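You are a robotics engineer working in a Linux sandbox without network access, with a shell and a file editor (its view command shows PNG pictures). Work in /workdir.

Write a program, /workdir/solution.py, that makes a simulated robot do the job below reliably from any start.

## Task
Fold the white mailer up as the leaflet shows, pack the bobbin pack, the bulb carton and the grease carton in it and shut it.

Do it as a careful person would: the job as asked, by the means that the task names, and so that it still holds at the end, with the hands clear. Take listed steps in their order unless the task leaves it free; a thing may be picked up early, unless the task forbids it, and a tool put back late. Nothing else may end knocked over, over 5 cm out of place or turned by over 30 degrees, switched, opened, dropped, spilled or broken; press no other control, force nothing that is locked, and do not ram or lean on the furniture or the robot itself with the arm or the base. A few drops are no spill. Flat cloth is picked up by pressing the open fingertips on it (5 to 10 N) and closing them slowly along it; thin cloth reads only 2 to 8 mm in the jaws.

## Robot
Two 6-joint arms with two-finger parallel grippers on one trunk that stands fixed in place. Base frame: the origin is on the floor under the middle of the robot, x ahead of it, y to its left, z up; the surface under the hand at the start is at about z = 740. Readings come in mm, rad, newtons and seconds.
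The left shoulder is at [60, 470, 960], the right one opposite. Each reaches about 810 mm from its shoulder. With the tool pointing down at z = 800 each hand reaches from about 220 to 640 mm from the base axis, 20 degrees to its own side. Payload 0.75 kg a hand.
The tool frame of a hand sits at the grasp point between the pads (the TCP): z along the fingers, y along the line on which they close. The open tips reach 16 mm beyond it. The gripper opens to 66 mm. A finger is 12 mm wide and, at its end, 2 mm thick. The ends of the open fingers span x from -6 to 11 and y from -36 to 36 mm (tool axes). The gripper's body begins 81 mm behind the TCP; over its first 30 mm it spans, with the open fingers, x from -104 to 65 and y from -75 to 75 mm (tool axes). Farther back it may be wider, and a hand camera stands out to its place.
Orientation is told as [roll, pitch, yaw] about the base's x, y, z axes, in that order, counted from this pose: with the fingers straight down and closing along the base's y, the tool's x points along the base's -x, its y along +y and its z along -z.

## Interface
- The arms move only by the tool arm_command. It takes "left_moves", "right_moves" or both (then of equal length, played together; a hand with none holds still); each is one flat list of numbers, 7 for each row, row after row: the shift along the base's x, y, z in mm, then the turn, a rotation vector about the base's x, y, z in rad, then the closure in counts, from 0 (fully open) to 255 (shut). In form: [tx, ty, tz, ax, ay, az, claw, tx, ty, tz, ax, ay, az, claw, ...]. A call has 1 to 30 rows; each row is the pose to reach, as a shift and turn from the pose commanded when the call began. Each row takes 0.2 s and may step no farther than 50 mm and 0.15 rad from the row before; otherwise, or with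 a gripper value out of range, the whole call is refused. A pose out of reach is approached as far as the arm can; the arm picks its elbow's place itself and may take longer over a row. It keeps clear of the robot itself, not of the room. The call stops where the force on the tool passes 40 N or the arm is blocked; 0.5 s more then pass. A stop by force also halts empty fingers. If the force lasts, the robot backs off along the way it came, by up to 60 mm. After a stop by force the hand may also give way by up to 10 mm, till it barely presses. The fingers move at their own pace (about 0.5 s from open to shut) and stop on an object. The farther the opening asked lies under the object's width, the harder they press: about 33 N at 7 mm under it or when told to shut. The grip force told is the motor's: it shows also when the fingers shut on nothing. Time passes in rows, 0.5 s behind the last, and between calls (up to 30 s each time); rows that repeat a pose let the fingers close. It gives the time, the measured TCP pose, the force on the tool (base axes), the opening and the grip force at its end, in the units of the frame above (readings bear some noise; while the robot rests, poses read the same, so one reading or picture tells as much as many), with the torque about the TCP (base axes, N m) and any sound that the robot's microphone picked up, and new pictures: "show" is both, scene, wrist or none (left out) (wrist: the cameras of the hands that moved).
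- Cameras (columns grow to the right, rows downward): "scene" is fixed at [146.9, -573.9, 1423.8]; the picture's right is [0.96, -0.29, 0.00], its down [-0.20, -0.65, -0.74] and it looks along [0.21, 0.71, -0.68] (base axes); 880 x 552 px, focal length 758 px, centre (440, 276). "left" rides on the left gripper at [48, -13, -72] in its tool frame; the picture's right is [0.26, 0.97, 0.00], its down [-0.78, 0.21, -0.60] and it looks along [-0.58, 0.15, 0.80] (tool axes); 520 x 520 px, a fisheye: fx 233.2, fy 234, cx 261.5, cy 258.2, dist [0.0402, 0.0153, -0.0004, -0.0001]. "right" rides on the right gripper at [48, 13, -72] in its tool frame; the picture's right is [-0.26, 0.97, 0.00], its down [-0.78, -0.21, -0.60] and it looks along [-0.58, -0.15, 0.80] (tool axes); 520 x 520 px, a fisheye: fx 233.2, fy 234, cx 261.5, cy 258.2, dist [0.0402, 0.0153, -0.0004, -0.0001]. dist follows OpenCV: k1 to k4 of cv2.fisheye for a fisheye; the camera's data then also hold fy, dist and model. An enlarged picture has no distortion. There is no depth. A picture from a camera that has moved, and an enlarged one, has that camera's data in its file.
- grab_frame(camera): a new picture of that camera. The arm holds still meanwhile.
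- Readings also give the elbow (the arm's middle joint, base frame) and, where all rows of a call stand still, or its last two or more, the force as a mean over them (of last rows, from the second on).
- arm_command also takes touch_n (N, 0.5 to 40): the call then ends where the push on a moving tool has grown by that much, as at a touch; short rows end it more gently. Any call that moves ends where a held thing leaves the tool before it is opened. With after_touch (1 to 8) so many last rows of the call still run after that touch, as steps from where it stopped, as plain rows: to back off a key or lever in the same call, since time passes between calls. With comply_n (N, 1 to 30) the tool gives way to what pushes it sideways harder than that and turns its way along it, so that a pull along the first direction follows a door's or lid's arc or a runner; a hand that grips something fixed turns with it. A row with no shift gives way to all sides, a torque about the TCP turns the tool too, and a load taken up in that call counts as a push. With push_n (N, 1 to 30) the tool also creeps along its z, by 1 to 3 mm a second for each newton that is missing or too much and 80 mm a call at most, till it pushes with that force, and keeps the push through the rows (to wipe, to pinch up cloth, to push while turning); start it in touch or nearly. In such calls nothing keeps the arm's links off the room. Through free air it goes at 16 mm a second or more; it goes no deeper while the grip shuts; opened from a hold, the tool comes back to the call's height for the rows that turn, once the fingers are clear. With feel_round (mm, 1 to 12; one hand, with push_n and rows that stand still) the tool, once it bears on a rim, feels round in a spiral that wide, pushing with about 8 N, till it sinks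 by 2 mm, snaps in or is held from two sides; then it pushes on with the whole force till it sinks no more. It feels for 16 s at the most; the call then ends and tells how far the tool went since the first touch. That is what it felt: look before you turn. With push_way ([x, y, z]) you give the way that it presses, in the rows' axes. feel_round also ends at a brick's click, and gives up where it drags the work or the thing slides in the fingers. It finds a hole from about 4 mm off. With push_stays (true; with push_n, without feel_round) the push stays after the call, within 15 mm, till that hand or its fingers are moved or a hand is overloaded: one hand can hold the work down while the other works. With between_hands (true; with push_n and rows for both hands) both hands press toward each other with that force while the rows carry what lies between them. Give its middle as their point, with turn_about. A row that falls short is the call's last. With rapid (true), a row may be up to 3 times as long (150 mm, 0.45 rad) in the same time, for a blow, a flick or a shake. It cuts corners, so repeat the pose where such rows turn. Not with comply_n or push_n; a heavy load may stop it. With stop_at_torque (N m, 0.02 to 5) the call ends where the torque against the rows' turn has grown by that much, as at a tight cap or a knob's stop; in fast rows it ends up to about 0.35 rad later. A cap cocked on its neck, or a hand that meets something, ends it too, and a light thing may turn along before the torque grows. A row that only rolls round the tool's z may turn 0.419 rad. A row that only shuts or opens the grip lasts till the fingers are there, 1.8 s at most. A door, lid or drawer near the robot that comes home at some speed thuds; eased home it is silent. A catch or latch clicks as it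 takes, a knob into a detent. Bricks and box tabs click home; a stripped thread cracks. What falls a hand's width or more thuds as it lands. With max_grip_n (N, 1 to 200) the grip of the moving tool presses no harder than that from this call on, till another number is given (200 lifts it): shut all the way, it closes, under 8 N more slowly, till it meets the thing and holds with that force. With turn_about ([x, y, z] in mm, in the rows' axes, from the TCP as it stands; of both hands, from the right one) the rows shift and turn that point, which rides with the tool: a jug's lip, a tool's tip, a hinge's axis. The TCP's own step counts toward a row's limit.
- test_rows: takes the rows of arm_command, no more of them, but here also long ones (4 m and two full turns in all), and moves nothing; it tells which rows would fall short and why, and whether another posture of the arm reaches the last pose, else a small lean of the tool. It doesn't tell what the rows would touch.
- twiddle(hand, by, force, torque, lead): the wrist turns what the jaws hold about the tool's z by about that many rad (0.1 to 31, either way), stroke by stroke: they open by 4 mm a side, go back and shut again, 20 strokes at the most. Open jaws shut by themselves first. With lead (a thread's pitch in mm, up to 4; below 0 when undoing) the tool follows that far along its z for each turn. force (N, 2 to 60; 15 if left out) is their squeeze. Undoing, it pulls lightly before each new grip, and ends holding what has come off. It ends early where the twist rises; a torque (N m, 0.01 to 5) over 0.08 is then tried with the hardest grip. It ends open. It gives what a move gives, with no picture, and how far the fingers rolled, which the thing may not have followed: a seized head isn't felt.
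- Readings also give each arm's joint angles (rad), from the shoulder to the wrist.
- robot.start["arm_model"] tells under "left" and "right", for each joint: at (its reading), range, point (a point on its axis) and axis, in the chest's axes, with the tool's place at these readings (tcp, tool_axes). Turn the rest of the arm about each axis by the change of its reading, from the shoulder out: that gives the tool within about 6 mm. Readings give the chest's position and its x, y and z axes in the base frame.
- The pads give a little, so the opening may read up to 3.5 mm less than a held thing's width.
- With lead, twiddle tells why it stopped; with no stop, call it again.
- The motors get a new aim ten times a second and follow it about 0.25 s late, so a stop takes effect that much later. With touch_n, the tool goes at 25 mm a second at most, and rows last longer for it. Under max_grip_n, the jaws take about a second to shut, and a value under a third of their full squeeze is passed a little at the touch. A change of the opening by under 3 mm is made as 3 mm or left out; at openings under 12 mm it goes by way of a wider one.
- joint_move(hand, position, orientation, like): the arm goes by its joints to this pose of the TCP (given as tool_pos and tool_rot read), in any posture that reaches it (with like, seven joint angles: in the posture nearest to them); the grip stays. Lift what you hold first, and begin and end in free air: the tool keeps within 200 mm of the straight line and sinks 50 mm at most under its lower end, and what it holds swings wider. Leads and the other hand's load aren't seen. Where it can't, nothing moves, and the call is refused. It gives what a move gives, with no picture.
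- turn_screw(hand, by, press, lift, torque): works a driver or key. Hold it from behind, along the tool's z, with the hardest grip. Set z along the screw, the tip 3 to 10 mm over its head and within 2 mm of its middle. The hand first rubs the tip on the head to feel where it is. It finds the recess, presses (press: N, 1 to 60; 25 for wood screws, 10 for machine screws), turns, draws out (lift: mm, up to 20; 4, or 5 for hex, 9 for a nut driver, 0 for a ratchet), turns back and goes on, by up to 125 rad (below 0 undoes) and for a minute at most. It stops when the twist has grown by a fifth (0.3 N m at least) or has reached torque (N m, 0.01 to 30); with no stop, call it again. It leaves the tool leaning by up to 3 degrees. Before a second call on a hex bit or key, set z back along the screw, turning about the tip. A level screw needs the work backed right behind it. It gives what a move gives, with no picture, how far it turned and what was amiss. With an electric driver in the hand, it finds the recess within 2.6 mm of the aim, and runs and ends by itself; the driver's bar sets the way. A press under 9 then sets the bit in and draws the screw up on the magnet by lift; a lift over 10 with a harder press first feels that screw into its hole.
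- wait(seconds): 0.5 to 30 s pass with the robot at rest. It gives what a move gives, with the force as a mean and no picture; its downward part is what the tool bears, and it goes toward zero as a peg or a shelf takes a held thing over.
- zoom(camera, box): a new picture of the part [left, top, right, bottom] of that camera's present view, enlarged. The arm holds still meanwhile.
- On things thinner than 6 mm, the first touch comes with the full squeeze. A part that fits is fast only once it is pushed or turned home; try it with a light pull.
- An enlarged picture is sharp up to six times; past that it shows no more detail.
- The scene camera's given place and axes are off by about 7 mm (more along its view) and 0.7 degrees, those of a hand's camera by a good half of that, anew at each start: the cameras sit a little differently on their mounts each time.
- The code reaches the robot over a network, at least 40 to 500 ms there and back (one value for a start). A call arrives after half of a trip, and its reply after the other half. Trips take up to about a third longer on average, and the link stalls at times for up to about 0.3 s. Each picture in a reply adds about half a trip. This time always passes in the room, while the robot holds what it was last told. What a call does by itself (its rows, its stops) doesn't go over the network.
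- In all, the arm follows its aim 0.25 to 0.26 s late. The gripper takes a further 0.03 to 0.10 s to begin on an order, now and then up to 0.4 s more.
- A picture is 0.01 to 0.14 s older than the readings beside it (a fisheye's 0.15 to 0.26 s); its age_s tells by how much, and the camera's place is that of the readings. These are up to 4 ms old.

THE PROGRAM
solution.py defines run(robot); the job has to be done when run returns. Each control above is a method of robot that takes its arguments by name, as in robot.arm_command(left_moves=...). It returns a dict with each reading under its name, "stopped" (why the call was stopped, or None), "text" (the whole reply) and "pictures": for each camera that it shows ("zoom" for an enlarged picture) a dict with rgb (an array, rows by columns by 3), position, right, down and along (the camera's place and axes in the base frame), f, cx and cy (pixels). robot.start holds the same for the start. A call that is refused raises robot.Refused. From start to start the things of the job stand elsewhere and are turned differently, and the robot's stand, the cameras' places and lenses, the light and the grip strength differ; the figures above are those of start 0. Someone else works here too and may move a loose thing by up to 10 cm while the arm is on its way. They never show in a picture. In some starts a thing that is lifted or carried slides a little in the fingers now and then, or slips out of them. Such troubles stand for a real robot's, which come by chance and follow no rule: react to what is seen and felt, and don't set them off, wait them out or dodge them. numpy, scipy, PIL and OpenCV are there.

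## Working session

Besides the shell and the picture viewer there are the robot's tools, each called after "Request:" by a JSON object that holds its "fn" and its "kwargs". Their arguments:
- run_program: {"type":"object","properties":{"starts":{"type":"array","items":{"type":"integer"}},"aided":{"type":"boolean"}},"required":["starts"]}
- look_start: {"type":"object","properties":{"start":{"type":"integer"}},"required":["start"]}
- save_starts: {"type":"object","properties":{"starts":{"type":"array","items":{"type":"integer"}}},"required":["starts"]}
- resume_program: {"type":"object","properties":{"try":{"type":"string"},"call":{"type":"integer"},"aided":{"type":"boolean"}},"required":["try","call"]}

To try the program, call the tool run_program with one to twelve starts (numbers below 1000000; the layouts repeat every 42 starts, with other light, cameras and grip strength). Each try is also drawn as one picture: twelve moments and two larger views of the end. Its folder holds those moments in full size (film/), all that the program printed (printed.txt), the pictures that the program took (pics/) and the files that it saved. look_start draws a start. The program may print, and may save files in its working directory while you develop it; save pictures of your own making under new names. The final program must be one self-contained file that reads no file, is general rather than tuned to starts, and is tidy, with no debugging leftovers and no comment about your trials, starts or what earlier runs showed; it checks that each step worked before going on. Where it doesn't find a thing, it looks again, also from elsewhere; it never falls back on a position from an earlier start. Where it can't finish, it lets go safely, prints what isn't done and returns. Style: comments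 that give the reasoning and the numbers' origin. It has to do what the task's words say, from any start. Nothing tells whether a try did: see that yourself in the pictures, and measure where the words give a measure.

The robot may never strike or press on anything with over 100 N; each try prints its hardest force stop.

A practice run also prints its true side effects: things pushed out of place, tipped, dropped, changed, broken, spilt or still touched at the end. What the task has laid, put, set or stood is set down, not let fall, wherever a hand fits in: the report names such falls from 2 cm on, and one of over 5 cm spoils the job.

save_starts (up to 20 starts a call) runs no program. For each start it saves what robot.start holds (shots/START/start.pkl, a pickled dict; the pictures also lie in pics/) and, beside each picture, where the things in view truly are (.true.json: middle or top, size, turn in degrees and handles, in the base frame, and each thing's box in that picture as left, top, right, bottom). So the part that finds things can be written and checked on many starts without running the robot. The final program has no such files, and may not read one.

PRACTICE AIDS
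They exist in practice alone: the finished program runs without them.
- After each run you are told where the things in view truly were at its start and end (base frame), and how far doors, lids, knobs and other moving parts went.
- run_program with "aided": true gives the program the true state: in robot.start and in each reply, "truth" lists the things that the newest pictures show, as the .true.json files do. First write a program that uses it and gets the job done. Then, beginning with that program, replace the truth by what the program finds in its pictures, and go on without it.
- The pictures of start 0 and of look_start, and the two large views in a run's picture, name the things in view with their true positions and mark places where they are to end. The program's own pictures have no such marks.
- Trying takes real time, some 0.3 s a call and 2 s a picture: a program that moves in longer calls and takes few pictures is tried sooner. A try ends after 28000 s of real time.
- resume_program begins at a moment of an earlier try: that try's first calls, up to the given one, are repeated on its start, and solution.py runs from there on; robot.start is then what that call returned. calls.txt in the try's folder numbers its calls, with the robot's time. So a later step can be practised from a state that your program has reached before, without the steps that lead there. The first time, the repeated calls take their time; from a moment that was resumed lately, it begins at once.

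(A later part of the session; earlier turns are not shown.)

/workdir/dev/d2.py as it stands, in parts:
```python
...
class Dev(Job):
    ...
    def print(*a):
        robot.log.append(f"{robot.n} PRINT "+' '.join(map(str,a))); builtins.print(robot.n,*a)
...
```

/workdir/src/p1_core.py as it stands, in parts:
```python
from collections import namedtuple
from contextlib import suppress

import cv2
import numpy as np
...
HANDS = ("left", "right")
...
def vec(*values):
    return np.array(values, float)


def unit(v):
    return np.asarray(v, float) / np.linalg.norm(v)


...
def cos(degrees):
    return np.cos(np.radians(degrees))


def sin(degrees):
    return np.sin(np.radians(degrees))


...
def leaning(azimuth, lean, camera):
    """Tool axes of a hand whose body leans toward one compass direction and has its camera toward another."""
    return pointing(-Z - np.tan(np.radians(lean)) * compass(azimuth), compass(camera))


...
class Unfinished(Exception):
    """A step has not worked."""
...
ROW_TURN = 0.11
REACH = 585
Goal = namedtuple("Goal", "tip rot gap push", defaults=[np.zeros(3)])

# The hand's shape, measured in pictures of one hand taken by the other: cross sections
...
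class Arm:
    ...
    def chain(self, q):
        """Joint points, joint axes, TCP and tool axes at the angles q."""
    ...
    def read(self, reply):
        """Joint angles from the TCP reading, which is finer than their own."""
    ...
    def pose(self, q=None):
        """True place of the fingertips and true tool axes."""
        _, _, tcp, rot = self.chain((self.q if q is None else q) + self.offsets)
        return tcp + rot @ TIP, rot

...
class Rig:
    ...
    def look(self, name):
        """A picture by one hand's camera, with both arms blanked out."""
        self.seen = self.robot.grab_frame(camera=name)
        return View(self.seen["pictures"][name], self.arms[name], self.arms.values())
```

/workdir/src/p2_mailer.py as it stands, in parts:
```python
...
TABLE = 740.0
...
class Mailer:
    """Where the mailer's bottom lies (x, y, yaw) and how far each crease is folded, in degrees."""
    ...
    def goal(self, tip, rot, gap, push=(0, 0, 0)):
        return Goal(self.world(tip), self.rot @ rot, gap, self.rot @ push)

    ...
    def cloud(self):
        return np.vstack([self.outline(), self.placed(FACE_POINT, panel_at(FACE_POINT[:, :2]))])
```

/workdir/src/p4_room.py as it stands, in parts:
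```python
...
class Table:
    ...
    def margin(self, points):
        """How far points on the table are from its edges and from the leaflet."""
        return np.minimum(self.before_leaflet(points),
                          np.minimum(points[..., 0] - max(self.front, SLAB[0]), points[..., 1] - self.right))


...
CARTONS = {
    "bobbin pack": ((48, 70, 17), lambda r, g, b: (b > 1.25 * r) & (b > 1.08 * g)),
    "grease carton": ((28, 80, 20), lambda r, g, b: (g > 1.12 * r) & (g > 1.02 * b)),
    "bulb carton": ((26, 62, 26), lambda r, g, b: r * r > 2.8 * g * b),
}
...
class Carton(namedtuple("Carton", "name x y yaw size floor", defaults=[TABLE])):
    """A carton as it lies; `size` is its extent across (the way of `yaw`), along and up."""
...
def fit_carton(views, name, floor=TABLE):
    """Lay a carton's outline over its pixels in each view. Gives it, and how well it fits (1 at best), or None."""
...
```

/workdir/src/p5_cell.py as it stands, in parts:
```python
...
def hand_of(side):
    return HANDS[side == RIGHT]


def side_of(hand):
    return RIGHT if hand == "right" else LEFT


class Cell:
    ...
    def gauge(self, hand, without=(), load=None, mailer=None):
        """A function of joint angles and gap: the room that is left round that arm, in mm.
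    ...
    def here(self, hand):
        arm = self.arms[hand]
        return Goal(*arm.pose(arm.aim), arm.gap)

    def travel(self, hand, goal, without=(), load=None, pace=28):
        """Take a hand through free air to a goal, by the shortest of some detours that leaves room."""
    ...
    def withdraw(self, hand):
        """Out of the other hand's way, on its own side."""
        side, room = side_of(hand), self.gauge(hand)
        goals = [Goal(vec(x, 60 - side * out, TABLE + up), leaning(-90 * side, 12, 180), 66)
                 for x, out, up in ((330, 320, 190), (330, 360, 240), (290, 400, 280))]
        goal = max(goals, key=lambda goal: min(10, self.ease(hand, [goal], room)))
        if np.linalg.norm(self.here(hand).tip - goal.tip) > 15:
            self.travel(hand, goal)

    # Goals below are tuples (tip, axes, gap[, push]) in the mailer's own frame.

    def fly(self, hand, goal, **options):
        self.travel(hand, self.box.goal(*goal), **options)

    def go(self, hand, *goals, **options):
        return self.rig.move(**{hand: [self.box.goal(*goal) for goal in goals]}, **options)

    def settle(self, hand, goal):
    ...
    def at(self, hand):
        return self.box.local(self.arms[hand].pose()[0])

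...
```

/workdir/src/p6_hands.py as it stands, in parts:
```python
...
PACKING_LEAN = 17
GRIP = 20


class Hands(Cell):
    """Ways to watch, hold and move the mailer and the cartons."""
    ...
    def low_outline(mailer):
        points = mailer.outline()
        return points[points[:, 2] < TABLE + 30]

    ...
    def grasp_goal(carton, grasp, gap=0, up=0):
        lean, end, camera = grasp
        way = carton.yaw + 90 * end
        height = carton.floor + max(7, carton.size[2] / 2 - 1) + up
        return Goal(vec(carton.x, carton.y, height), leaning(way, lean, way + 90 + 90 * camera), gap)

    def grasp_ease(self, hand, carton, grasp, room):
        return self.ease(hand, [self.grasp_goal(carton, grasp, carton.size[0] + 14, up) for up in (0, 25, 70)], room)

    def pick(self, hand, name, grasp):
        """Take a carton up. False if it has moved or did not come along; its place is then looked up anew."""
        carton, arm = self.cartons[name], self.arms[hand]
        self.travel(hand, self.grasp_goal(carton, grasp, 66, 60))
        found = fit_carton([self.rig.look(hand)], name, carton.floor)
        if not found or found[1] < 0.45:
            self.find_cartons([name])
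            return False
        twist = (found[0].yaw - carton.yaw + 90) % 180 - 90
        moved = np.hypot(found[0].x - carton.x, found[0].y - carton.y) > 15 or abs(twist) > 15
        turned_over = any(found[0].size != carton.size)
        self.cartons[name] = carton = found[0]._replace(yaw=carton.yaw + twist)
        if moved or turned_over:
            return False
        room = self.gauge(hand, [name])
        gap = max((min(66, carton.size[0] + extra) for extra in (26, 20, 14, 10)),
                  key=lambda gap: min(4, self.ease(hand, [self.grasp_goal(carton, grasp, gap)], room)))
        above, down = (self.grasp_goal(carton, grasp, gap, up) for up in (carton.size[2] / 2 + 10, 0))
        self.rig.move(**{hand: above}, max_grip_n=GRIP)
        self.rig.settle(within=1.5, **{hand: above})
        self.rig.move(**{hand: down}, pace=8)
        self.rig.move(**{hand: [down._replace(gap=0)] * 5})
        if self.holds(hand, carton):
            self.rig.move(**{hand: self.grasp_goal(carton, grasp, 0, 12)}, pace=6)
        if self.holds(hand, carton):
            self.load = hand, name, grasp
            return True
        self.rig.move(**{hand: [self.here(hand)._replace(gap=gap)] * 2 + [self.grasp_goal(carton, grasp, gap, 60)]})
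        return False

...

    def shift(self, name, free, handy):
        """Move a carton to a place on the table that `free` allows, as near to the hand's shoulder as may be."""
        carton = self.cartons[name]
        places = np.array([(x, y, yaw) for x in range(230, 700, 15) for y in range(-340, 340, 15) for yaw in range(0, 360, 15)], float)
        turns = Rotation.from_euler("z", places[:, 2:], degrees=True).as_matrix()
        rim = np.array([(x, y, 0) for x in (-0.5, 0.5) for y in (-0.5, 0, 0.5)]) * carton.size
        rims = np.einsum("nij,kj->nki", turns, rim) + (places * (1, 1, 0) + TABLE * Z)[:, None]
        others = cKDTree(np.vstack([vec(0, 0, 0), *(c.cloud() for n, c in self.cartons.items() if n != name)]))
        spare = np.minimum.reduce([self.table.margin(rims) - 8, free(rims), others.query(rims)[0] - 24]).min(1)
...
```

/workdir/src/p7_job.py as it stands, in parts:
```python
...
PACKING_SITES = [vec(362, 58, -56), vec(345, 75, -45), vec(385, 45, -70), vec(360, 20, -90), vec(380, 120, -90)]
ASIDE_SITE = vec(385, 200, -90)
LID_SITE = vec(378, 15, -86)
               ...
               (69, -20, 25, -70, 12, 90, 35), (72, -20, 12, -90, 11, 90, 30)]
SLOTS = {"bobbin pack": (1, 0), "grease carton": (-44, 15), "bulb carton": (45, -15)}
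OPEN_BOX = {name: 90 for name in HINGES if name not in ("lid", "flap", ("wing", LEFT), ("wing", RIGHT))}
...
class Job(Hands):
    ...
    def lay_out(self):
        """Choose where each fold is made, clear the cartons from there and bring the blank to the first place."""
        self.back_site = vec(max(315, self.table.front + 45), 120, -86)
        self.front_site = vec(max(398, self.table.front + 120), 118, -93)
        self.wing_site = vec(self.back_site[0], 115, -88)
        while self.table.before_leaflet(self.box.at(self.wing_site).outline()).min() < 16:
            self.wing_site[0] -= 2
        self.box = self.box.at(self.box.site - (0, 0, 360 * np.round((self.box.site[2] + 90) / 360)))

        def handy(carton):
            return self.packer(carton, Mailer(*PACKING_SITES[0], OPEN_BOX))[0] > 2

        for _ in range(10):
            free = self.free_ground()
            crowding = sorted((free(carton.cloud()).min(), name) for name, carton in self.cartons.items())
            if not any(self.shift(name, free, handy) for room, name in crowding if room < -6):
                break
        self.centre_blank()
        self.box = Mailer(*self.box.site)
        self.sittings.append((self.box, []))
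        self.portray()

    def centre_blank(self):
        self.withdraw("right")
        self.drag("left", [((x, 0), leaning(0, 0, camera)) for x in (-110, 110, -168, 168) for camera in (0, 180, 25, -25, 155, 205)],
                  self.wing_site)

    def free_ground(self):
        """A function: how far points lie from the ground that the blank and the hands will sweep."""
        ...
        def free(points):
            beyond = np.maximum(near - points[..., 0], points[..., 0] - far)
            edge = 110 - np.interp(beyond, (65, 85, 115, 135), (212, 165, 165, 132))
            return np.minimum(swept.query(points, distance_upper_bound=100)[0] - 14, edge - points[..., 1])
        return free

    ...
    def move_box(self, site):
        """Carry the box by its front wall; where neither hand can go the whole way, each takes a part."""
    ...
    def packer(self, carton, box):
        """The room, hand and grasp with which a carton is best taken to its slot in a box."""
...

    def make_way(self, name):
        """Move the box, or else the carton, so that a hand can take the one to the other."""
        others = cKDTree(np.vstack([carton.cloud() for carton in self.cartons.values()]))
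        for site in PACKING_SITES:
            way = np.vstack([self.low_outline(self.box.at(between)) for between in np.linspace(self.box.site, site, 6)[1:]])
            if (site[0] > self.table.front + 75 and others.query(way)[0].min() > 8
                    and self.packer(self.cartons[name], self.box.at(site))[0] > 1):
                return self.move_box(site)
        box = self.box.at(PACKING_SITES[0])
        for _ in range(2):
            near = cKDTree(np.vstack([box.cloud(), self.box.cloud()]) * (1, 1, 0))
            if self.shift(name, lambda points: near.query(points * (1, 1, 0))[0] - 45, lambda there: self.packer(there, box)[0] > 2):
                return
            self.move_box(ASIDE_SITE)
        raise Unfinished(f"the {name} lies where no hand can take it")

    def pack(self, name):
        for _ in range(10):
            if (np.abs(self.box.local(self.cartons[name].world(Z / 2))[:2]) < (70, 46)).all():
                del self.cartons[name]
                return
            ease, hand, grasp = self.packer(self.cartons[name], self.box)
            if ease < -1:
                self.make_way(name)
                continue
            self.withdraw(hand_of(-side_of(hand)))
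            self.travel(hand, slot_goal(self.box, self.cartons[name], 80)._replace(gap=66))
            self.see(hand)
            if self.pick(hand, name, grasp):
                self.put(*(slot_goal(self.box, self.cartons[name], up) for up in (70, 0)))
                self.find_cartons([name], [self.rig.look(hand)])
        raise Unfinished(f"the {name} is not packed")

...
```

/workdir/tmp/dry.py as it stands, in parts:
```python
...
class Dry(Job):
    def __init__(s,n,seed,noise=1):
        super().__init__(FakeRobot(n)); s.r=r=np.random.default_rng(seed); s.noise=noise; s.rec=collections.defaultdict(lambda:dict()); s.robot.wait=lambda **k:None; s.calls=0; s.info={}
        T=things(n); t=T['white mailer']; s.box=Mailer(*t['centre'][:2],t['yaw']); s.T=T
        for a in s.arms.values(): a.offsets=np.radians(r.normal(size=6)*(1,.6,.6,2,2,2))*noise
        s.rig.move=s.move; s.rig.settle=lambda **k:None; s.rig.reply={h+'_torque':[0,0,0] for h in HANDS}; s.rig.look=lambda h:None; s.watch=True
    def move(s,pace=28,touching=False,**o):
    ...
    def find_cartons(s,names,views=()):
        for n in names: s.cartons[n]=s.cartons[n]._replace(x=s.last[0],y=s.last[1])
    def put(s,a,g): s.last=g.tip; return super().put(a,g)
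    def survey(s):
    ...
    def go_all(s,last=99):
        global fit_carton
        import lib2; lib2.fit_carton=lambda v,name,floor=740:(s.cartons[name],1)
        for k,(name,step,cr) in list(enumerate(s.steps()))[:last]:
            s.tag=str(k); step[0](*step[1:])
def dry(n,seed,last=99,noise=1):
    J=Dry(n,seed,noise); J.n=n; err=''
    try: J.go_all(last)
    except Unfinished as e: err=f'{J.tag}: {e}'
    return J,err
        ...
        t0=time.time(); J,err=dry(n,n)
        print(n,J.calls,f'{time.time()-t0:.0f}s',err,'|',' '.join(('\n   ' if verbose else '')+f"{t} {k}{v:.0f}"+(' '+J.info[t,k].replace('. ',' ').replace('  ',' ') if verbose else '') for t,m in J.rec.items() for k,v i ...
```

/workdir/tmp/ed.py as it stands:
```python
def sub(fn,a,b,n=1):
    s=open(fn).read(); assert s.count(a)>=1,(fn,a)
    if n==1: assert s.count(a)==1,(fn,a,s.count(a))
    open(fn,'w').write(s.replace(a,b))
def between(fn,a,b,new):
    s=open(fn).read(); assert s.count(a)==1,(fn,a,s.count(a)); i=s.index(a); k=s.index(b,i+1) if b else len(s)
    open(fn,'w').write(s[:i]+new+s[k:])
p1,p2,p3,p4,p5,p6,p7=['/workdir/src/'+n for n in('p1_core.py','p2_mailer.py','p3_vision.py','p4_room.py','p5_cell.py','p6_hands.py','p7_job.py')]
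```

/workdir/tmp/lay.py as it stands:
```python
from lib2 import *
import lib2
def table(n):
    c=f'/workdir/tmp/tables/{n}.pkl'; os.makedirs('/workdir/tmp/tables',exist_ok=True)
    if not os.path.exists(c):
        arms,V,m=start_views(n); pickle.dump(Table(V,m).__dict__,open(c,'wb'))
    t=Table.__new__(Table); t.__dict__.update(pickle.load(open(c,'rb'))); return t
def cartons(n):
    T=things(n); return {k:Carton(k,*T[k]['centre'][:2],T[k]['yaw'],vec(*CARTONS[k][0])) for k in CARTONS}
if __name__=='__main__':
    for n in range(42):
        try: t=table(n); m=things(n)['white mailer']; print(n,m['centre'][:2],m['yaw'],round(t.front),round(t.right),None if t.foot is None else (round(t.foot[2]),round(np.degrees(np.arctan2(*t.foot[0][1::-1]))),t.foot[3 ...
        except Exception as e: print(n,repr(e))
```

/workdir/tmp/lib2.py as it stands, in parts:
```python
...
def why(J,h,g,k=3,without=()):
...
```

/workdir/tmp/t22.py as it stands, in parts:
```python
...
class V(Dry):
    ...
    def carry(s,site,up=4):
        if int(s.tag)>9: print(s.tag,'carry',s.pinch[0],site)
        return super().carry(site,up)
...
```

```bash
cd /workdir/tmp && cat > t23.py <<'E'
from dry import *
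class V(Dry):
    def shift(s,name,free,handy):
        c=s.cartons[name]; r=super().shift(name,free,handy); d=s.cartons[name]
        if not r:
            print(s.tag,'shift',name[:4],r,vec(c.x,c.y,c.yaw),'box',s.box.site.round())
            for h in HANDS:
                room=s.gauge(h,[name]); print('  ',h,s.arms[h].pose()[0].round(),[(g,why(s,h,s.grasp_goal(c,g,c.size[0]+14),1,[name])) for g in[(l,e,k) for e in(1,-1) for l,k in((17,1),(32,-1),(45,-1))] if s.grasp_ease(h,c,g,room)>-40])
            P=np.array([(x,y,750) for x in range(230,700,20) for y in range(-340,340,20)],float); oth=cKDTree(np.vstack([vec(0,0,0),*(c.cloud() for n,c in s.cartons.items() if n!=name)]))
            ok=np.minimum.reduce([s.table.margin(P)-8,free(P),oth.query(P)[0]-24])>20; print('   places',ok.sum(),P[ok][::max(1,ok.sum()//8),:2].tolist())
        return r
for n in map(int,sys.argv[1:]):
    J=V(n,n); J.n=n; J.watch=False
    try: J.go_all(13)
    except Unfinished as e: print(e)
E
(python3 t23.py 4 > a.txt & python3 t23.py 38 > b.txt; wait); cat a.txt b.txt | cut -c1-330 | grep -v "^$" | awk '!s[$0]++'
```

```text
1 shift grea False [ 533.   81. -123.] box [ 348.  274. -109.]
   left [ 300.  260. 1050.] [((17, -1, 1), 'limit:4'), ((32, -1, -1), 'q5:11'), ((45, -1, -1), 'q5:-5')]
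   right [ 300. -100. 1050.] []
   places 36 [[270.0, -140.0], [350.0, -140.0], [590.0, -100.0], [610.0, -120.0], [630.0, -140.0], [630.0, -60.0], [650.0, -80.0], [670.0, -100.0], [690.0, -120.0]]
   right [ 305. -145.  792.] []
   places 32 [[390.0, -140.0], [590.0, -100.0], [610.0, -120.0], [630.0, -140.0], [630.0, -60.0], [650.0, -80.0], [670.0, -100.0], [690.0, -120.0]]
11 shift grea False [ 533.   81. -123.] box [363.  57. -57.]
   left [330. 380. 930.] [((17, -1, 1), 'rail@120-lid:-11'), ((32, -1, -1), 'arm@300-flap:-16'), ((45, -1, -1), 'arm@300-flap:-24')]
   right [367.  58. 822.] []
   places 264 [[270.0, -80.0], [390.0, -140.0], [450.0, 240.0], [490.0, 320.0], [530.0, 240.0], [570.0, -60.0], [590.0, 120.0], [630.0, -80.0]]
11 shift grea False [ 533.   81. -123.] box [385. 200. -90.]
   left [330. 380. 930.] [((17, -1, 1), 'arm@300-flap:-23'), ((45, -1, -1), 'arm@300-other:-15')]
   right [327. 142. 816.] []
   places 178 [[270.0, -80.0], [470.0, -80.0], [530.0, 200.0], [550.0, 160.0], [570.0, 120.0], [590.0, 80.0], [610.0, 140.0], [630.0, 300.0], [690.0, -60.0]]
the grease carton lies where no hand can take it
1 shift bulb False [636. 122. -63.] box [418. 329. -56.]
   left [ 300.  260. 1050.] []
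   right [560. -70. 788.] []
   places 9 [[650.0, -100.0], [650.0, -80.0], [650.0, -60.0], [670.0, -100.0], [670.0, -80.0], [670.0, -60.0], [690.0, -100.0], [690.0, -80.0], [690.0, -60.0]]
   right [680. -85. 789.] []
   places 0 []
12 shift bulb False [636. 122. -63.] box [364.  59. -56.]
   left [330. 380. 930.] []
   right [347.  91. 827.] []
   places 283 [[310.0, -100.0], [430.0, 300.0], [490.0, 260.0], [530.0, 300.0], [570.0, 120.0], [610.0, -60.0], [630.0, 200.0], [670.0, 20.0], [690.0, 280.0]]
12 shift bulb False [636. 122. -63.] box [385. 200. -90.]
   places 212 [[310.0, -100.0], [530.0, 140.0], [550.0, 220.0], [570.0, 300.0], [610.0, -60.0], [630.0, 20.0], [650.0, 100.0], [670.0, 180.0], [690.0, 260.0]]
the bulb carton lies where no hand can take it
```

```bash
cd /workdir && python3 - <<'E'
exec(open('/workdir/tmp/ed.py').read())
between(p6,'    def pick(self','        room = self.gauge(hand, [name])\n        gap','''    def sight(self, hand, name):
        """Check a carton's place from close by. False if it has moved; its new place is then known."""
        carton = self.cartons[name]
        found = fit_carton([self.rig.look(hand)], name, carton.floor)
        if not found or found[1] < 0.45:
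            self.find_cartons([name])
            return False
        twist = (found[0].yaw - carton.yaw + 90) % 180 - 90
        self.cartons[name] = found[0]._replace(yaw=carton.yaw + twist)
        return (np.hypot(found[0].x - carton.x, found[0].y - carton.y) < 15 and abs(twist) < 15
                and all(found[0].size == carton.size))

    def pick(self, hand, name, grasp):
        """Take a carton up. False if it has moved or did not come along."""
        self.travel(hand, self.grasp_goal(self.cartons[name], grasp, 66, 60))
        if not self.sight(hand, name):
            return False
        carton = self.cartons[name]
''')
between(p6,'    def shift(self',None,'''    def places(self, name, free, yaws):
        """Places (x, y, yaw) for a carton that `free` allows, and the room that they leave round it."""
        places = np.array([(x, y, yaw) for x in range(220, 700, 12) for y in range(-340, 340, 12) for yaw in yaws], float)
        rim = np.array([(x, y, 0) for x in (-0.5, 0.5) for y in (-0.5, 0, 0.5)]) * self.cartons[name].size
        rims = np.einsum("nij,kj->nki", Rotation.from_euler("z", places[:, 2:], degrees=True).as_matrix(), rim)
        rims += (places * (1, 1, 0) + TABLE * Z)[:, None]
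        others = cKDTree(np.vstack([vec(0, 0, 0), *(c.cloud() for n, c in self.cartons.items() if n != name)]))
        spare = np.minimum.reduce([self.table.margin(rims) - 8, free(rims), others.query(rims)[0] - 24]).min(1)
        return places[spare > 0], spare[spare > 0]

    def plan_shift(self, name, free, handy, mailer):
        """A call that lifts a carton to a place that `free` allows, if possible to a `handy` one; or None."""
        carton, (places, spare) = self.cartons[name], self.places(name, free, range(0, 360, 15))
        lengthwise = np.column_stack([-sin(places[:, 2]), cos(places[:, 2]), 0 * spare])

        def span(hand, lean, end):
            wrist = places * (1, 1, 0) + (TABLE + 10 + HAND_LENGTH * cos(lean)) * Z + end * HAND_LENGTH * sin(lean) * lengthwise
            return np.linalg.norm(wrist - self.arms[hand].points[1], axis=1)

        later = np.minimum(span("right", PACKING_LEAN, 1), span("right", PACKING_LEAN, -1))
        options = []
        for hand in HANDS:
            room = self.gauge(hand, [name, "partner"], mailer=mailer)
            for grasp in GRASPS:
                ease = self.grasp_ease(hand, carton, grasp, room)
                if ease > -5:
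                    worth = 2 * np.minimum(spare, 15) - 0.3 * (later - 560).clip(0, 100) - 0.02 * later
                    worth += 6 * min(ease, 3) - 0.1 * grasp[0] + 4 * (hand == "right")
                    within = np.flatnonzero(span(hand, *grasp[:2]) < REACH)
                    options += [(worth[k], hand, grasp, room, carton._replace(x=places[k, 0], y=places[k, 1], yaw=places[k, 2]))
                                for k in within[np.argsort(-worth[within])[:120:2]]]
        plan = None
        for _, hand, grasp, room, there in sorted(options, key=lambda option: -option[0]):
            if self.grasp_ease(hand, there, grasp, room) > 2:
                if handy(there):
                    return partial(self.shift, hand, grasp, there)
                plan = plan or partial(self.shift, hand, grasp, there)
        return plan

    def shift(self, hand, grasp, there):
        self.give_way(hand)
        if self.pick(hand, there.name, grasp):
            if self.put(self.grasp_goal(there, grasp, 0, 40), self.grasp_goal(there, grasp, 0, 0.5)):
                self.cartons[there.name] = there
            else:
                self.find_cartons([there.name])

    def top_goal(self, hand, carton, lean, up=0, push=0):
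        """Shut fingertips on a carton's top, with the hand leaning toward its shoulder."""
        tip = vec(carton.x, carton.y, carton.floor + carton.size[2] + up)
        way = np.degrees(np.arctan2(*(self.arms[hand].points[1] - tip)[1::-1]))
        return Goal(tip, leaning(way, lean, way + 180), 0, -push * Z)

    def plan_haul(self, name, mailer):
        """A call that slides a carton, which no hand can lift to a good place, toward the right hand; or None."""
        carton = self.cartons[name]
        others = [other.cloud() for other in self.cartons.values() if other is not carton]
        things = cKDTree(np.vstack([self.low_outline(mailer), *others])[:, :2])
        places, _ = self.places(name, lambda rims: things.query(rims[..., :2])[0] - 16, [carton.yaw])
        start, rim = vec(carton.x, carton.y), carton.cloud()[:, :2]
        gain = np.linalg.norm(start - HANDY_SPOT) - np.linalg.norm(places[:, :2] - HANDY_SPOT, axis=1)
        rooms = {hand: self.gauge(hand, [name, "partner"], mailer=mailer) for hand in HANDS[::-1]}
        ways = [(hand, lean) for lean in (25, 38, 50) for hand, room in rooms.items()
                if self.ease(hand, [self.top_goal(hand, carton, lean, up) for up in (0, 45)], room) > 0]
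        for k in np.argsort(-gain)[:(gain > 30).sum():3] if ways else ():
            steps = np.linspace(start, places[k, :2], 9)[1:]
            if things.query((steps - start)[:, None] + rim)[0].min() < min(8, things.query(rim)[0].min()):
                continue
            for hand, lean in ways:
                goals = [self.top_goal(hand, carton._replace(x=x, y=y), lean) for x, y in steps[::-2]]
                if self.ease(hand, goals, rooms[hand]) > 2:
                    return partial(self.haul, hand, lean, carton._replace(x=places[k, 0], y=places[k, 1]))
        return None

    def haul(self, hand, lean, there):
        self.give_way(hand)
        self.travel(hand, self.top_goal(hand, self.cartons[there.name], lean, 45)._replace(gap=66))
        if not self.sight(hand, there.name):
            return
        carton = self.cartons[there.name]
        behind = 4 * unit((carton.x - there.x, carton.y - there.y, 0))      # so that the pull does not tip it over
        for stop, heights in ((carton, ((25, 0), (6, 0), (0, 0), (0, 12))), (there, ((0, 12), (0, 0), (45, 0)))):
            goals = [self.top_goal(hand, stop, lean, *height) for height in heights]
            self.rig.move(**{hand: [goal._replace(tip=goal.tip + behind) for goal in goals]}, pace=6, touching=True)
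        self.rig.move(**{hand: self.here(hand)._replace(gap=66)})
        self.find_cartons([there.name], [self.rig.look(hand)])
''')
sub(p6,'GRIP = 20\n','''GRIP = 20
GRASPS = [(lean, end, camera) for end in (1, -1) for lean, camera in ((PACKING_LEAN, 1), (PACKING_LEAN, -1), (32, -1), (45, -1))]
HANDY_SPOT = vec(400, -130)
''')
sub(p1,'REACH = 585\n','REACH = 585\nHAND_LENGTH = 216\n')
sub(p1,'from contextlib import suppress\n','from contextlib import suppress\nfrom functools import partial\n')
sub(p5,'    # Goals below','''    def give_way(self, hand):
        """Get the other hand out of this one's way."""
        self.withdraw(hand_of(-side_of(hand)))

    # Goals below''')
sub(p5,'self.withdraw(hand_of(-side_of(hand)))\n            for goal','self.give_way(hand)\n            for goal')
sub(p7,'self.withdraw(hand_of(-side_of(hand)))','self.give_way(hand)')
between(p7,'        for _ in range(10):\n            free = self.free_ground()','        self.centre_blank()\n        self.box =','''        for _ in range(10):
            free = self.free_ground()
            crowding = [name for room, name in sorted((free(c.cloud()).min(), n) for n, c in self.cartons.items()) if room < -6]
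            plans = chain((self.plan_shift(name, free, handy, self.box) for name in crowding),
                          (self.plan_haul(name, self.box) for name in crowding))
            plan = next(filter(None, plans), None)
            if not plan:
                break
            plan()
''')
sub(p1,'from functools import partial\n','from functools import partial\nfrom itertools import chain\n')
sub(p7,'''            return np.minimum(swept.query(points, distance_upper_bound=100)[0] - 14, edge - points[..., 1])
''','''            beside = np.maximum(edge - points[..., 1], points[..., 0] - far - 215)
            return np.minimum(swept.query(points, distance_upper_bound=100)[0] - 14, beside)
''')
between(p7,'    def make_way(self','    def pack(self','''    def make_way(self, name):
        """Move the box, or else the carton, so that a hand can take the one to the other."""
        others = cKDTree(np.vstack([carton.cloud() for carton in self.cartons.values()]))

        def passable(site):
            way = np.vstack([self.low_outline(self.box.at(between)) for between in np.linspace(self.box.site, site, 6)[1:]])
            return self.table.margin(self.low_outline(self.box.at(site))).min() > 0 and others.query(way)[0].min() > 8

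        for site in filter(passable, PACKING_SITES):
            if self.packer(self.cartons[name], self.box.at(site))[0] > 1:
                return self.move_box(site)
        packing = self.box.at(PACKING_SITES[0])
        for site in [self.box.site, *filter(passable, ASIDE_SITES)]:
            box = self.box.at(site)
            near = cKDTree(np.vstack([packing.cloud(), box.cloud()])[:, :2])
            reach = np.linalg.norm(vec(*self.cartons[name][1:3]) - HANDY_SPOT)

            def free(points):
                nearer = max(reach, 150) - np.linalg.norm(points[..., :2] - HANDY_SPOT, axis=-1)
                return np.minimum(near.query(points[..., :2])[0] - 45, nearer)

            plan = (self.plan_shift(name, free, lambda there: self.packer(there, packing)[0] > 2, box)
                    or self.plan_haul(name, box))
            if plan:
                self.move_box(site)
                return plan()
        raise Unfinished(f"the {name} lies where no hand can take it")

''')
sub(p7,'ASIDE_SITE = vec(385, 200, -90)','ASIDE_SITES = [vec(385, 200, -90), vec(345, 10, -90), vec(345, 280, -90)]')
sub(p7,'SLOTS = {"bobbin pack": (1, 0), "grease carton": (-44, 15), "bulb carton": (45, -15)}','SLOTS = {"bobbin pack": (1, 0), "bulb carton": (45, -15), "grease carton": (-44, 15)}')
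sub('/workdir/tmp/dry.py',"    def put(s,a,g)","    def haul(s,h,l,there): s.last=(there.x,there.y); s.acts.append(f'{s.tag}H{h[0]}-{there.name[:3]}'); return super().haul(h,l,there)\n    def shift(s,h,g,there): s.acts.append(f'{s.tag}S{h[0]}-{there.name[:3]}'); return super().shift(h,g,there)\n    def carry(s,site,up=4):\n        if 9<int(s.tag)<13: s.acts.append(f'{s.tag}C{site[1]:.0f}')\n        return super().carry(site,up)\n    def put(s,a,g)")
sub('/workdir/tmp/dry.py',"s.calls=0;","s.calls=0; s.acts=[];")
E
cd tmp; cat > t24.py <<'E'
from dry import *
class Quick(Dry):
    def steps(s):
        for k,st in enumerate(super().steps()):
            if 2<=k<=9: yield st[0],(s.skip,),[]
            else: yield st
    def skip(s):
        if s.tag=='2':
            free=s.free_ground(); s.left={n[:3]:round(free(c.cloud()).min()) for n,c in s.cartons.items() if free(c.cloud()).min()<-6}
            s.box=Mailer(*PACKING_SITES[0],OPEN_BOX); put(s,'left',Goal(vec(330,380,930),leaning(90,12,180),66)); put(s,'right',Goal(vec(330,-260,930),leaning(-90,12,180),66))
for n in map(int,sys.argv[1:]):
    J=Quick(n,n); J.n=n; J.watch=False; err=''; t0=time.time(); J.left=''
    try: J.go_all(13)
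    except Unfinished as e: err=f'FAIL {J.tag} {e} '+str({k[:4]:vec(c.x,c.y,c.yaw).round() for k,c in J.cartons.items()})
    print(n,f'{time.time()-t0:.0f}s',' '.join(J.acts),J.left or '',err,flush=True)
E
(timeout 570 python3 t24.py $(seq 0 2 41) > a.txt 2>&1 & timeout 570 python3 t24.py $(seq 1 2 41) > b.txt 2>&1; wait); cat a.txt b.txt | cut -c1-260
```

```text
0 24s   
2 35s 1Sr-bob 11Sr-bul  
4 30s 1Sl-gre 1Sr-bul 10Sr-bob  
6 39s 1Sr-gre 1Sr-bul 1Sr-bob  
8 24s 1Sr-bob 1Sr-gre  
10 25s 1Sr-bul  
12 19s 1Sr-bob  
14 24s 1Sr-gre 1Sr-bul 1Sr-bob  
16 25s 1Sr-bob  
18 32s 1Sl-gre 1Sr-bul  
20 39s 1Sl-bul 1Sr-bob 1Sr-gre  
22 49s 1Sl-bob 1Sr-bul 1Sr-gre  
24 21s 1Sr-bob  
26 19s   
28 26s 1Sr-bob 1Sr-bul 1Sr-gre  
30 37s 1Sl-bul 1Sr-bob  
32 23s 1Sr-bul 1Sr-gre  
34 17s 1Sr-bob  
36 29s 1Sr-bob  FAIL 12 the grease carton lies where no hand can take it {'grea': array([ 589., -132.,   13.])}
1 21s 1Sr-bob 1Sr-gre  FAIL 11 the bulb carton lies where no hand can take it {'grea': array([ 304., -136.,   90.]), 'bulb': array([ 546., -110.,   42.])}
3 38s 1Sr-bob 1Sr-gre {'bul': -6} FAIL 11 the bulb carton lies where no hand can take it {'grea': array([ 304., -136.,   90.]), 'bulb': array([613., -46.,  23.])}
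5 29s   
7 20s 1Sr-bob  
9 22s 1Sr-bul  
11 43s 1Sr-bob 1Sr-gre  
13 29s 1Sr-bob 1Sr-bul  
15 29s 1Sr-gre 1Sr-bob  
17 31s 1Sr-gre 1Sl-bul  
19 29s 1Sr-gre 1Sr-bul  
21 32s 1Sr-bob 1Sr-bul  
23 31s 1Sr-bob  
25 30s 1Sr-bul 1Sr-gre  
27 17s   
29 25s 1Sr-bob  
31 25s 1Sr-bul 1Sr-bob  
33 32s 1Sr-bul  
35 24s 1Sr-bul 1Sr-bob  
37 29s 1Sr-bul  
39 20s 1Sr-bul 10C75  
```

```bash
cd /workdir/tmp && cat > t25.py <<'E'
from dry import *
import lay
J=Dry(1,1); J.n=1; J.table=lay.table(1); J.box=Mailer(*PACKING_SITES[0],OPEN_BOX); put(J,'left',Goal(vec(330,380,930),leaning(90,12,180),66))
J.cartons={n:Carton(n,*p,vec(*CARTONS[n][0])) for n,p in(('grease carton',(304,-136,90)),('bulb carton',(546,-110,42)))}
c=J.cartons['bulb carton']
for l in(25,38,50): print(l,why(J,'right',J.top_goal('right',c,l),2,['bulb carton']))
for g in GRASPS: print(g,why(J,'right',J.grasp_goal(c,g,40),2,['bulb carton']))
print(J.plan_haul('bulb carton',J.box))
E
python3 t25.py
```

```text
25 UNREACHABLE
38 UNREACHABLE
50 UNREACHABLE
(17, 1, 1) UNREACHABLE
(17, 1, -1) UNREACHABLE
(32, 1, -1) UNREACHABLE
(45, 1, -1) UNREACHABLE
(17, -1, 1) UNREACHABLE
(17, -1, -1) UNREACHABLE
(32, -1, -1) UNREACHABLE
(45, -1, -1) UNREACHABLE
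None
```

```bash
cd /workdir/tmp && sed -i 's/leaning(way, lean, way + 180), 0, -push/leaning(way, lean, way), 0, -push/' ../src/p6_hands.py && (timeout 570 python3 t24.py 36 38 40 > a.txt 2>&1 & timeout 570 python3 t24.py 1 3 41 > b.txt 2>&1; wait); cat a.txt b.txt | cut -c1-260
```

```text
36 42s 1Sr-bob 12Hr-gre  
38 60s 1Sr-bob 1Sr-gre 1Hl-bul 12Sr-gre {'bul': -40} 
40 23s 1Sr-gre  
1 29s 1Sr-bob 1Sr-gre 11Hr-bul  
3 29s 1Sr-bob 1Sr-gre 1Hr-bul 1Sl-bul  
41 27s 1Sr-bob 12Hr-gre  
```

```bash
cd /workdir && ls && wc -l src/*.py && cat c.sh && cat dev/d2.py && cat dev/r.py
```

```text
b.sh
c.sh
dev
lg.sh
pics
runs
shots
solution.py
src
start0
tmp
   363 src/p1_core.py
   123 src/p2_mailer.py
   258 src/p3_vision.py
   150 src/p4_room.py
   244 src/p5_cell.py
   378 src/p6_hands.py
   601 src/p7_job.py
    17 src/p8_run.py
  2134 total
#!/bin/bash
cd /workdir; cat src/p[0-9]_*.py "$@" > solution.py; python3 -c "import ast;ast.parse(open('solution.py').read())"; date +%T


import pickle, os, time, sys
np.set_printoptions(precision=1, suppress=True, linewidth=160)
TN={'front':'front wall','back':'back wall','lid':'lid','flap':'tuck flap'}
for _s,_w in((-1,'left'),(1,'right')):
    for _k,_n in (('front ear','front ear'),('back ear','back ear'),('outer','outer wall'),('top','wall top'),('inner','inner wall'),('wing','lid wing')): TN[_k,_s]=_w+' '+_n
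def sh(k): return k if isinstance(k,str) else ''.join(w[0] for w in k[0].split())+'LR'[k[1]>0]
class Counted:
    def __init__(s,robot,n): s.r,s.n,s.truth,s.log=robot,n,{},[]; s.note(robot.start)
    def note(s,r):
        for t in r.get('truth') or []: s.truth[t['name']]=t
    def __getattr__(s,k):
        f=getattr(s.r,k)
        if k in('start','Refused'): return f
        def g(**kw):
            s.n+=1; r=f(**kw); s.note(r)
            if r.get('stopped') or r.get('heard') or 'out of reach' in r['text']: s.log.append(f"{s.n} ! {(r.get('stopped') or '')[:90]} {r.get('heard') or ''} {'reach' if 'out of reach' in r['text'] else ''}")
            if k=='arm_command':
                fr=sys._getframe(1)
                while fr.f_back and fr.f_code.co_name in('move','go','settle','fly','travel','sweep','bear','<listcomp>'): fr=fr.f_back
                J=s.job; hs=[h for h in HANDS if h+'_moves' in kw]; [a.read(r) for a in J.arms.values()]; m=s.truth.get('white mailer')
                s.log.append(f"{s.n} {fr.f_code.co_name} "+' '.join(f"{h[0]}{J.at(h) if J.box else ''} g{J.arms[h].width:.0f} F{np.round(J.arms[h].force@(J.box.rot if J.box else np.eye(3)))}" for h in hs)+(f" {np.round(J.tsite()-J.box.site)} t{m['tilt']} "+J.tf() if m and J.box else ''))
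            return r
        return g
class Dev(Job):
    TRUTH=True; gauge_=None
    def tfolds(s): return {k:s.robot.truth['white mailer '+n]['now'] for k,n in TN.items() if 'white mailer '+n in s.robot.truth}
    def tf(s): return ' '.join(f'{sh(k)}{v:.0f}' for k,v in s.tfolds().items() if abs(v)>1.5)
    def tsite(s):
        t=s.robot.truth['white mailer']; site=vec(*t['centre'][:2],t['yaw'])
        if s.gauge_ is not None:
            a,b=Mailer(*s.gauge_[0]),Mailer(*s.gauge_[1]); site=vec(*b.world(a.local(vec(*site[:2],TABLE)))[:2],site[2]+b.site[2]-a.site[2])
        site[2]+=360*np.round((s.box.site[2]-site[2])/360); return site
    def portray(s,*a):
        super().portray(*a)
        if 'white mailer' in s.robot.truth: s.gauge_=None; s.gauge_=(s.tsite(),s.box.site); print('  cal',s.box.site,s.box.site-s.gauge_[0],round(s.blur,2),[len(m) for _,m in s.sittings])
    def find_cartons(s,names,views=()):
        super().find_cartons(names,views)
        for n in names:
            t=[v for k,v in s.robot.truth.items() if n in k]; c=s.cartons[n]
            if t: s.robot.log.append(f"{s.robot.n} FIND {n} {vec(c.x,c.y,c.yaw)} err {vec(c.x,c.y)-t[0]['centre'][:2]} local {s.box.local(vec(*t[0]['centre']))}")
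    def review(s,loose): return s.watched(super().review,(loose,),{},'review')
    def see(s,*hands,**k): return s.watched(super().see,hands,k,sys._getframe(1).f_code.co_name)
    def watched(s,f,a,k,tag):
        guess=s.box; n0=s.robot.n; look=s.rig.look; V=[]
        def rec(h):
            v=look(h); V.append((h,v.picture,{n:(a.q.copy(),a.width) for n,a in s.arms.items()})); return v
        s.rig.look=rec
        try: return f(*a,**k)
        finally:
            del s.rig.look
            if 'white mailer' in s.robot.truth:
                T=s.tfolds(); ts=s.tsite()
                s.dump.append(dict(tag=tag,n=n0,V=V,cal={h:(a.offsets,a.mount,a.white) for h,a in s.arms.items()},guess=(guess.site,guess.folds),k=k,true=(ts,T)))
                s.robot.log.append(f"{n0} SEE {tag} err {s.box.site-ts} "+' '.join(f'{sh(n)}{s.box.folds[n]:.0f}/{v:.0f}' for n,v in T.items() if abs(s.box.folds[n]-v)>4))
                if s.TRUTH: s.box=Mailer(*ts,{**guess.folds,**T})
def stages(robot,first=0,last=99,resume=None,truth=False,extra=None):
    J=Dev.__new__(Dev)
    if resume:
        d=pickle.load(open(resume,'rb')); robot=Counted(robot,d.pop('n')); robot.truth={**d.pop('truth'),**robot.truth}; J.rig=Rig.__new__(Rig); J.rig.robot=J.robot=robot; J.rig.reply=robot.start; J.rig.clicks=0; J.arms=J.rig.arms={}; J.locked=[]
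        for n,v in d.pop('arms').items(): J.arms[n]=Arm.__new__(Arm); J.arms[n].white={'left':vec(230,236,230),'right':vec(240,234,221)}[n]; J.arms[n].__dict__.update(v)
        b=d.pop('box'); J.box=Mailer(*b[0],b[1]); J.table=Table.__new__(Table); J.table.__dict__.update(d.pop('table')); J.cartons={n:Carton(*c) for n,c in d.pop('cartons').items()}; st=d.pop('start'); J.sittings=[(J.box,[])]; J.__dict__.update(d)
    else: robot=Counted(robot,0); J.__init__(robot); st=robot.start
    robot.job=J; J.dump=[]; J.TRUTH=truth; st={k:v for k,v in st.items()}; out=[]
    global print
    import builtins
    def print(*a):
        robot.log.append(f"{robot.n} PRINT "+' '.join(map(str,a))); builtins.print(robot.n,*a)
    try:
        if extra: extra(J)
        for k,(name,step,creases) in list(enumerate(J.steps()))[first:last]:
            robot.log.append(f'{robot.n} == {k} {name}')
            J.insist(*step,loose=creases)
            d={k:v for k,v in J.__dict__.items() if k not in('rig','robot','arms','box','table','cartons','sittings','dump','TRUTH','fit')}
            pickle.dump(dict(d,n=robot.n,truth=robot.truth,start=st,arms={n:dict(a.__dict__) for n,a in J.arms.items()},box=(J.box.site,J.box.folds),table=J.table.__dict__,cartons={n:tuple(c) for n,c in J.cartons.items()}),open(f'{k+1}.pkl','wb'))
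            out.append(f'{k+1}:{robot.n}')
        if last>16:
            for hand in HANDS: J.withdraw(hand)
    except Unfinished as e: print('UNFINISHED',e)
    finally:
        print(' '.join(out),J.tf())
        pickle.dump((st,J.dump),open('sees.pkl','wb')); open('log.txt','w').write('\n'.join(robot.log))
def run(robot): stages(robot)
```

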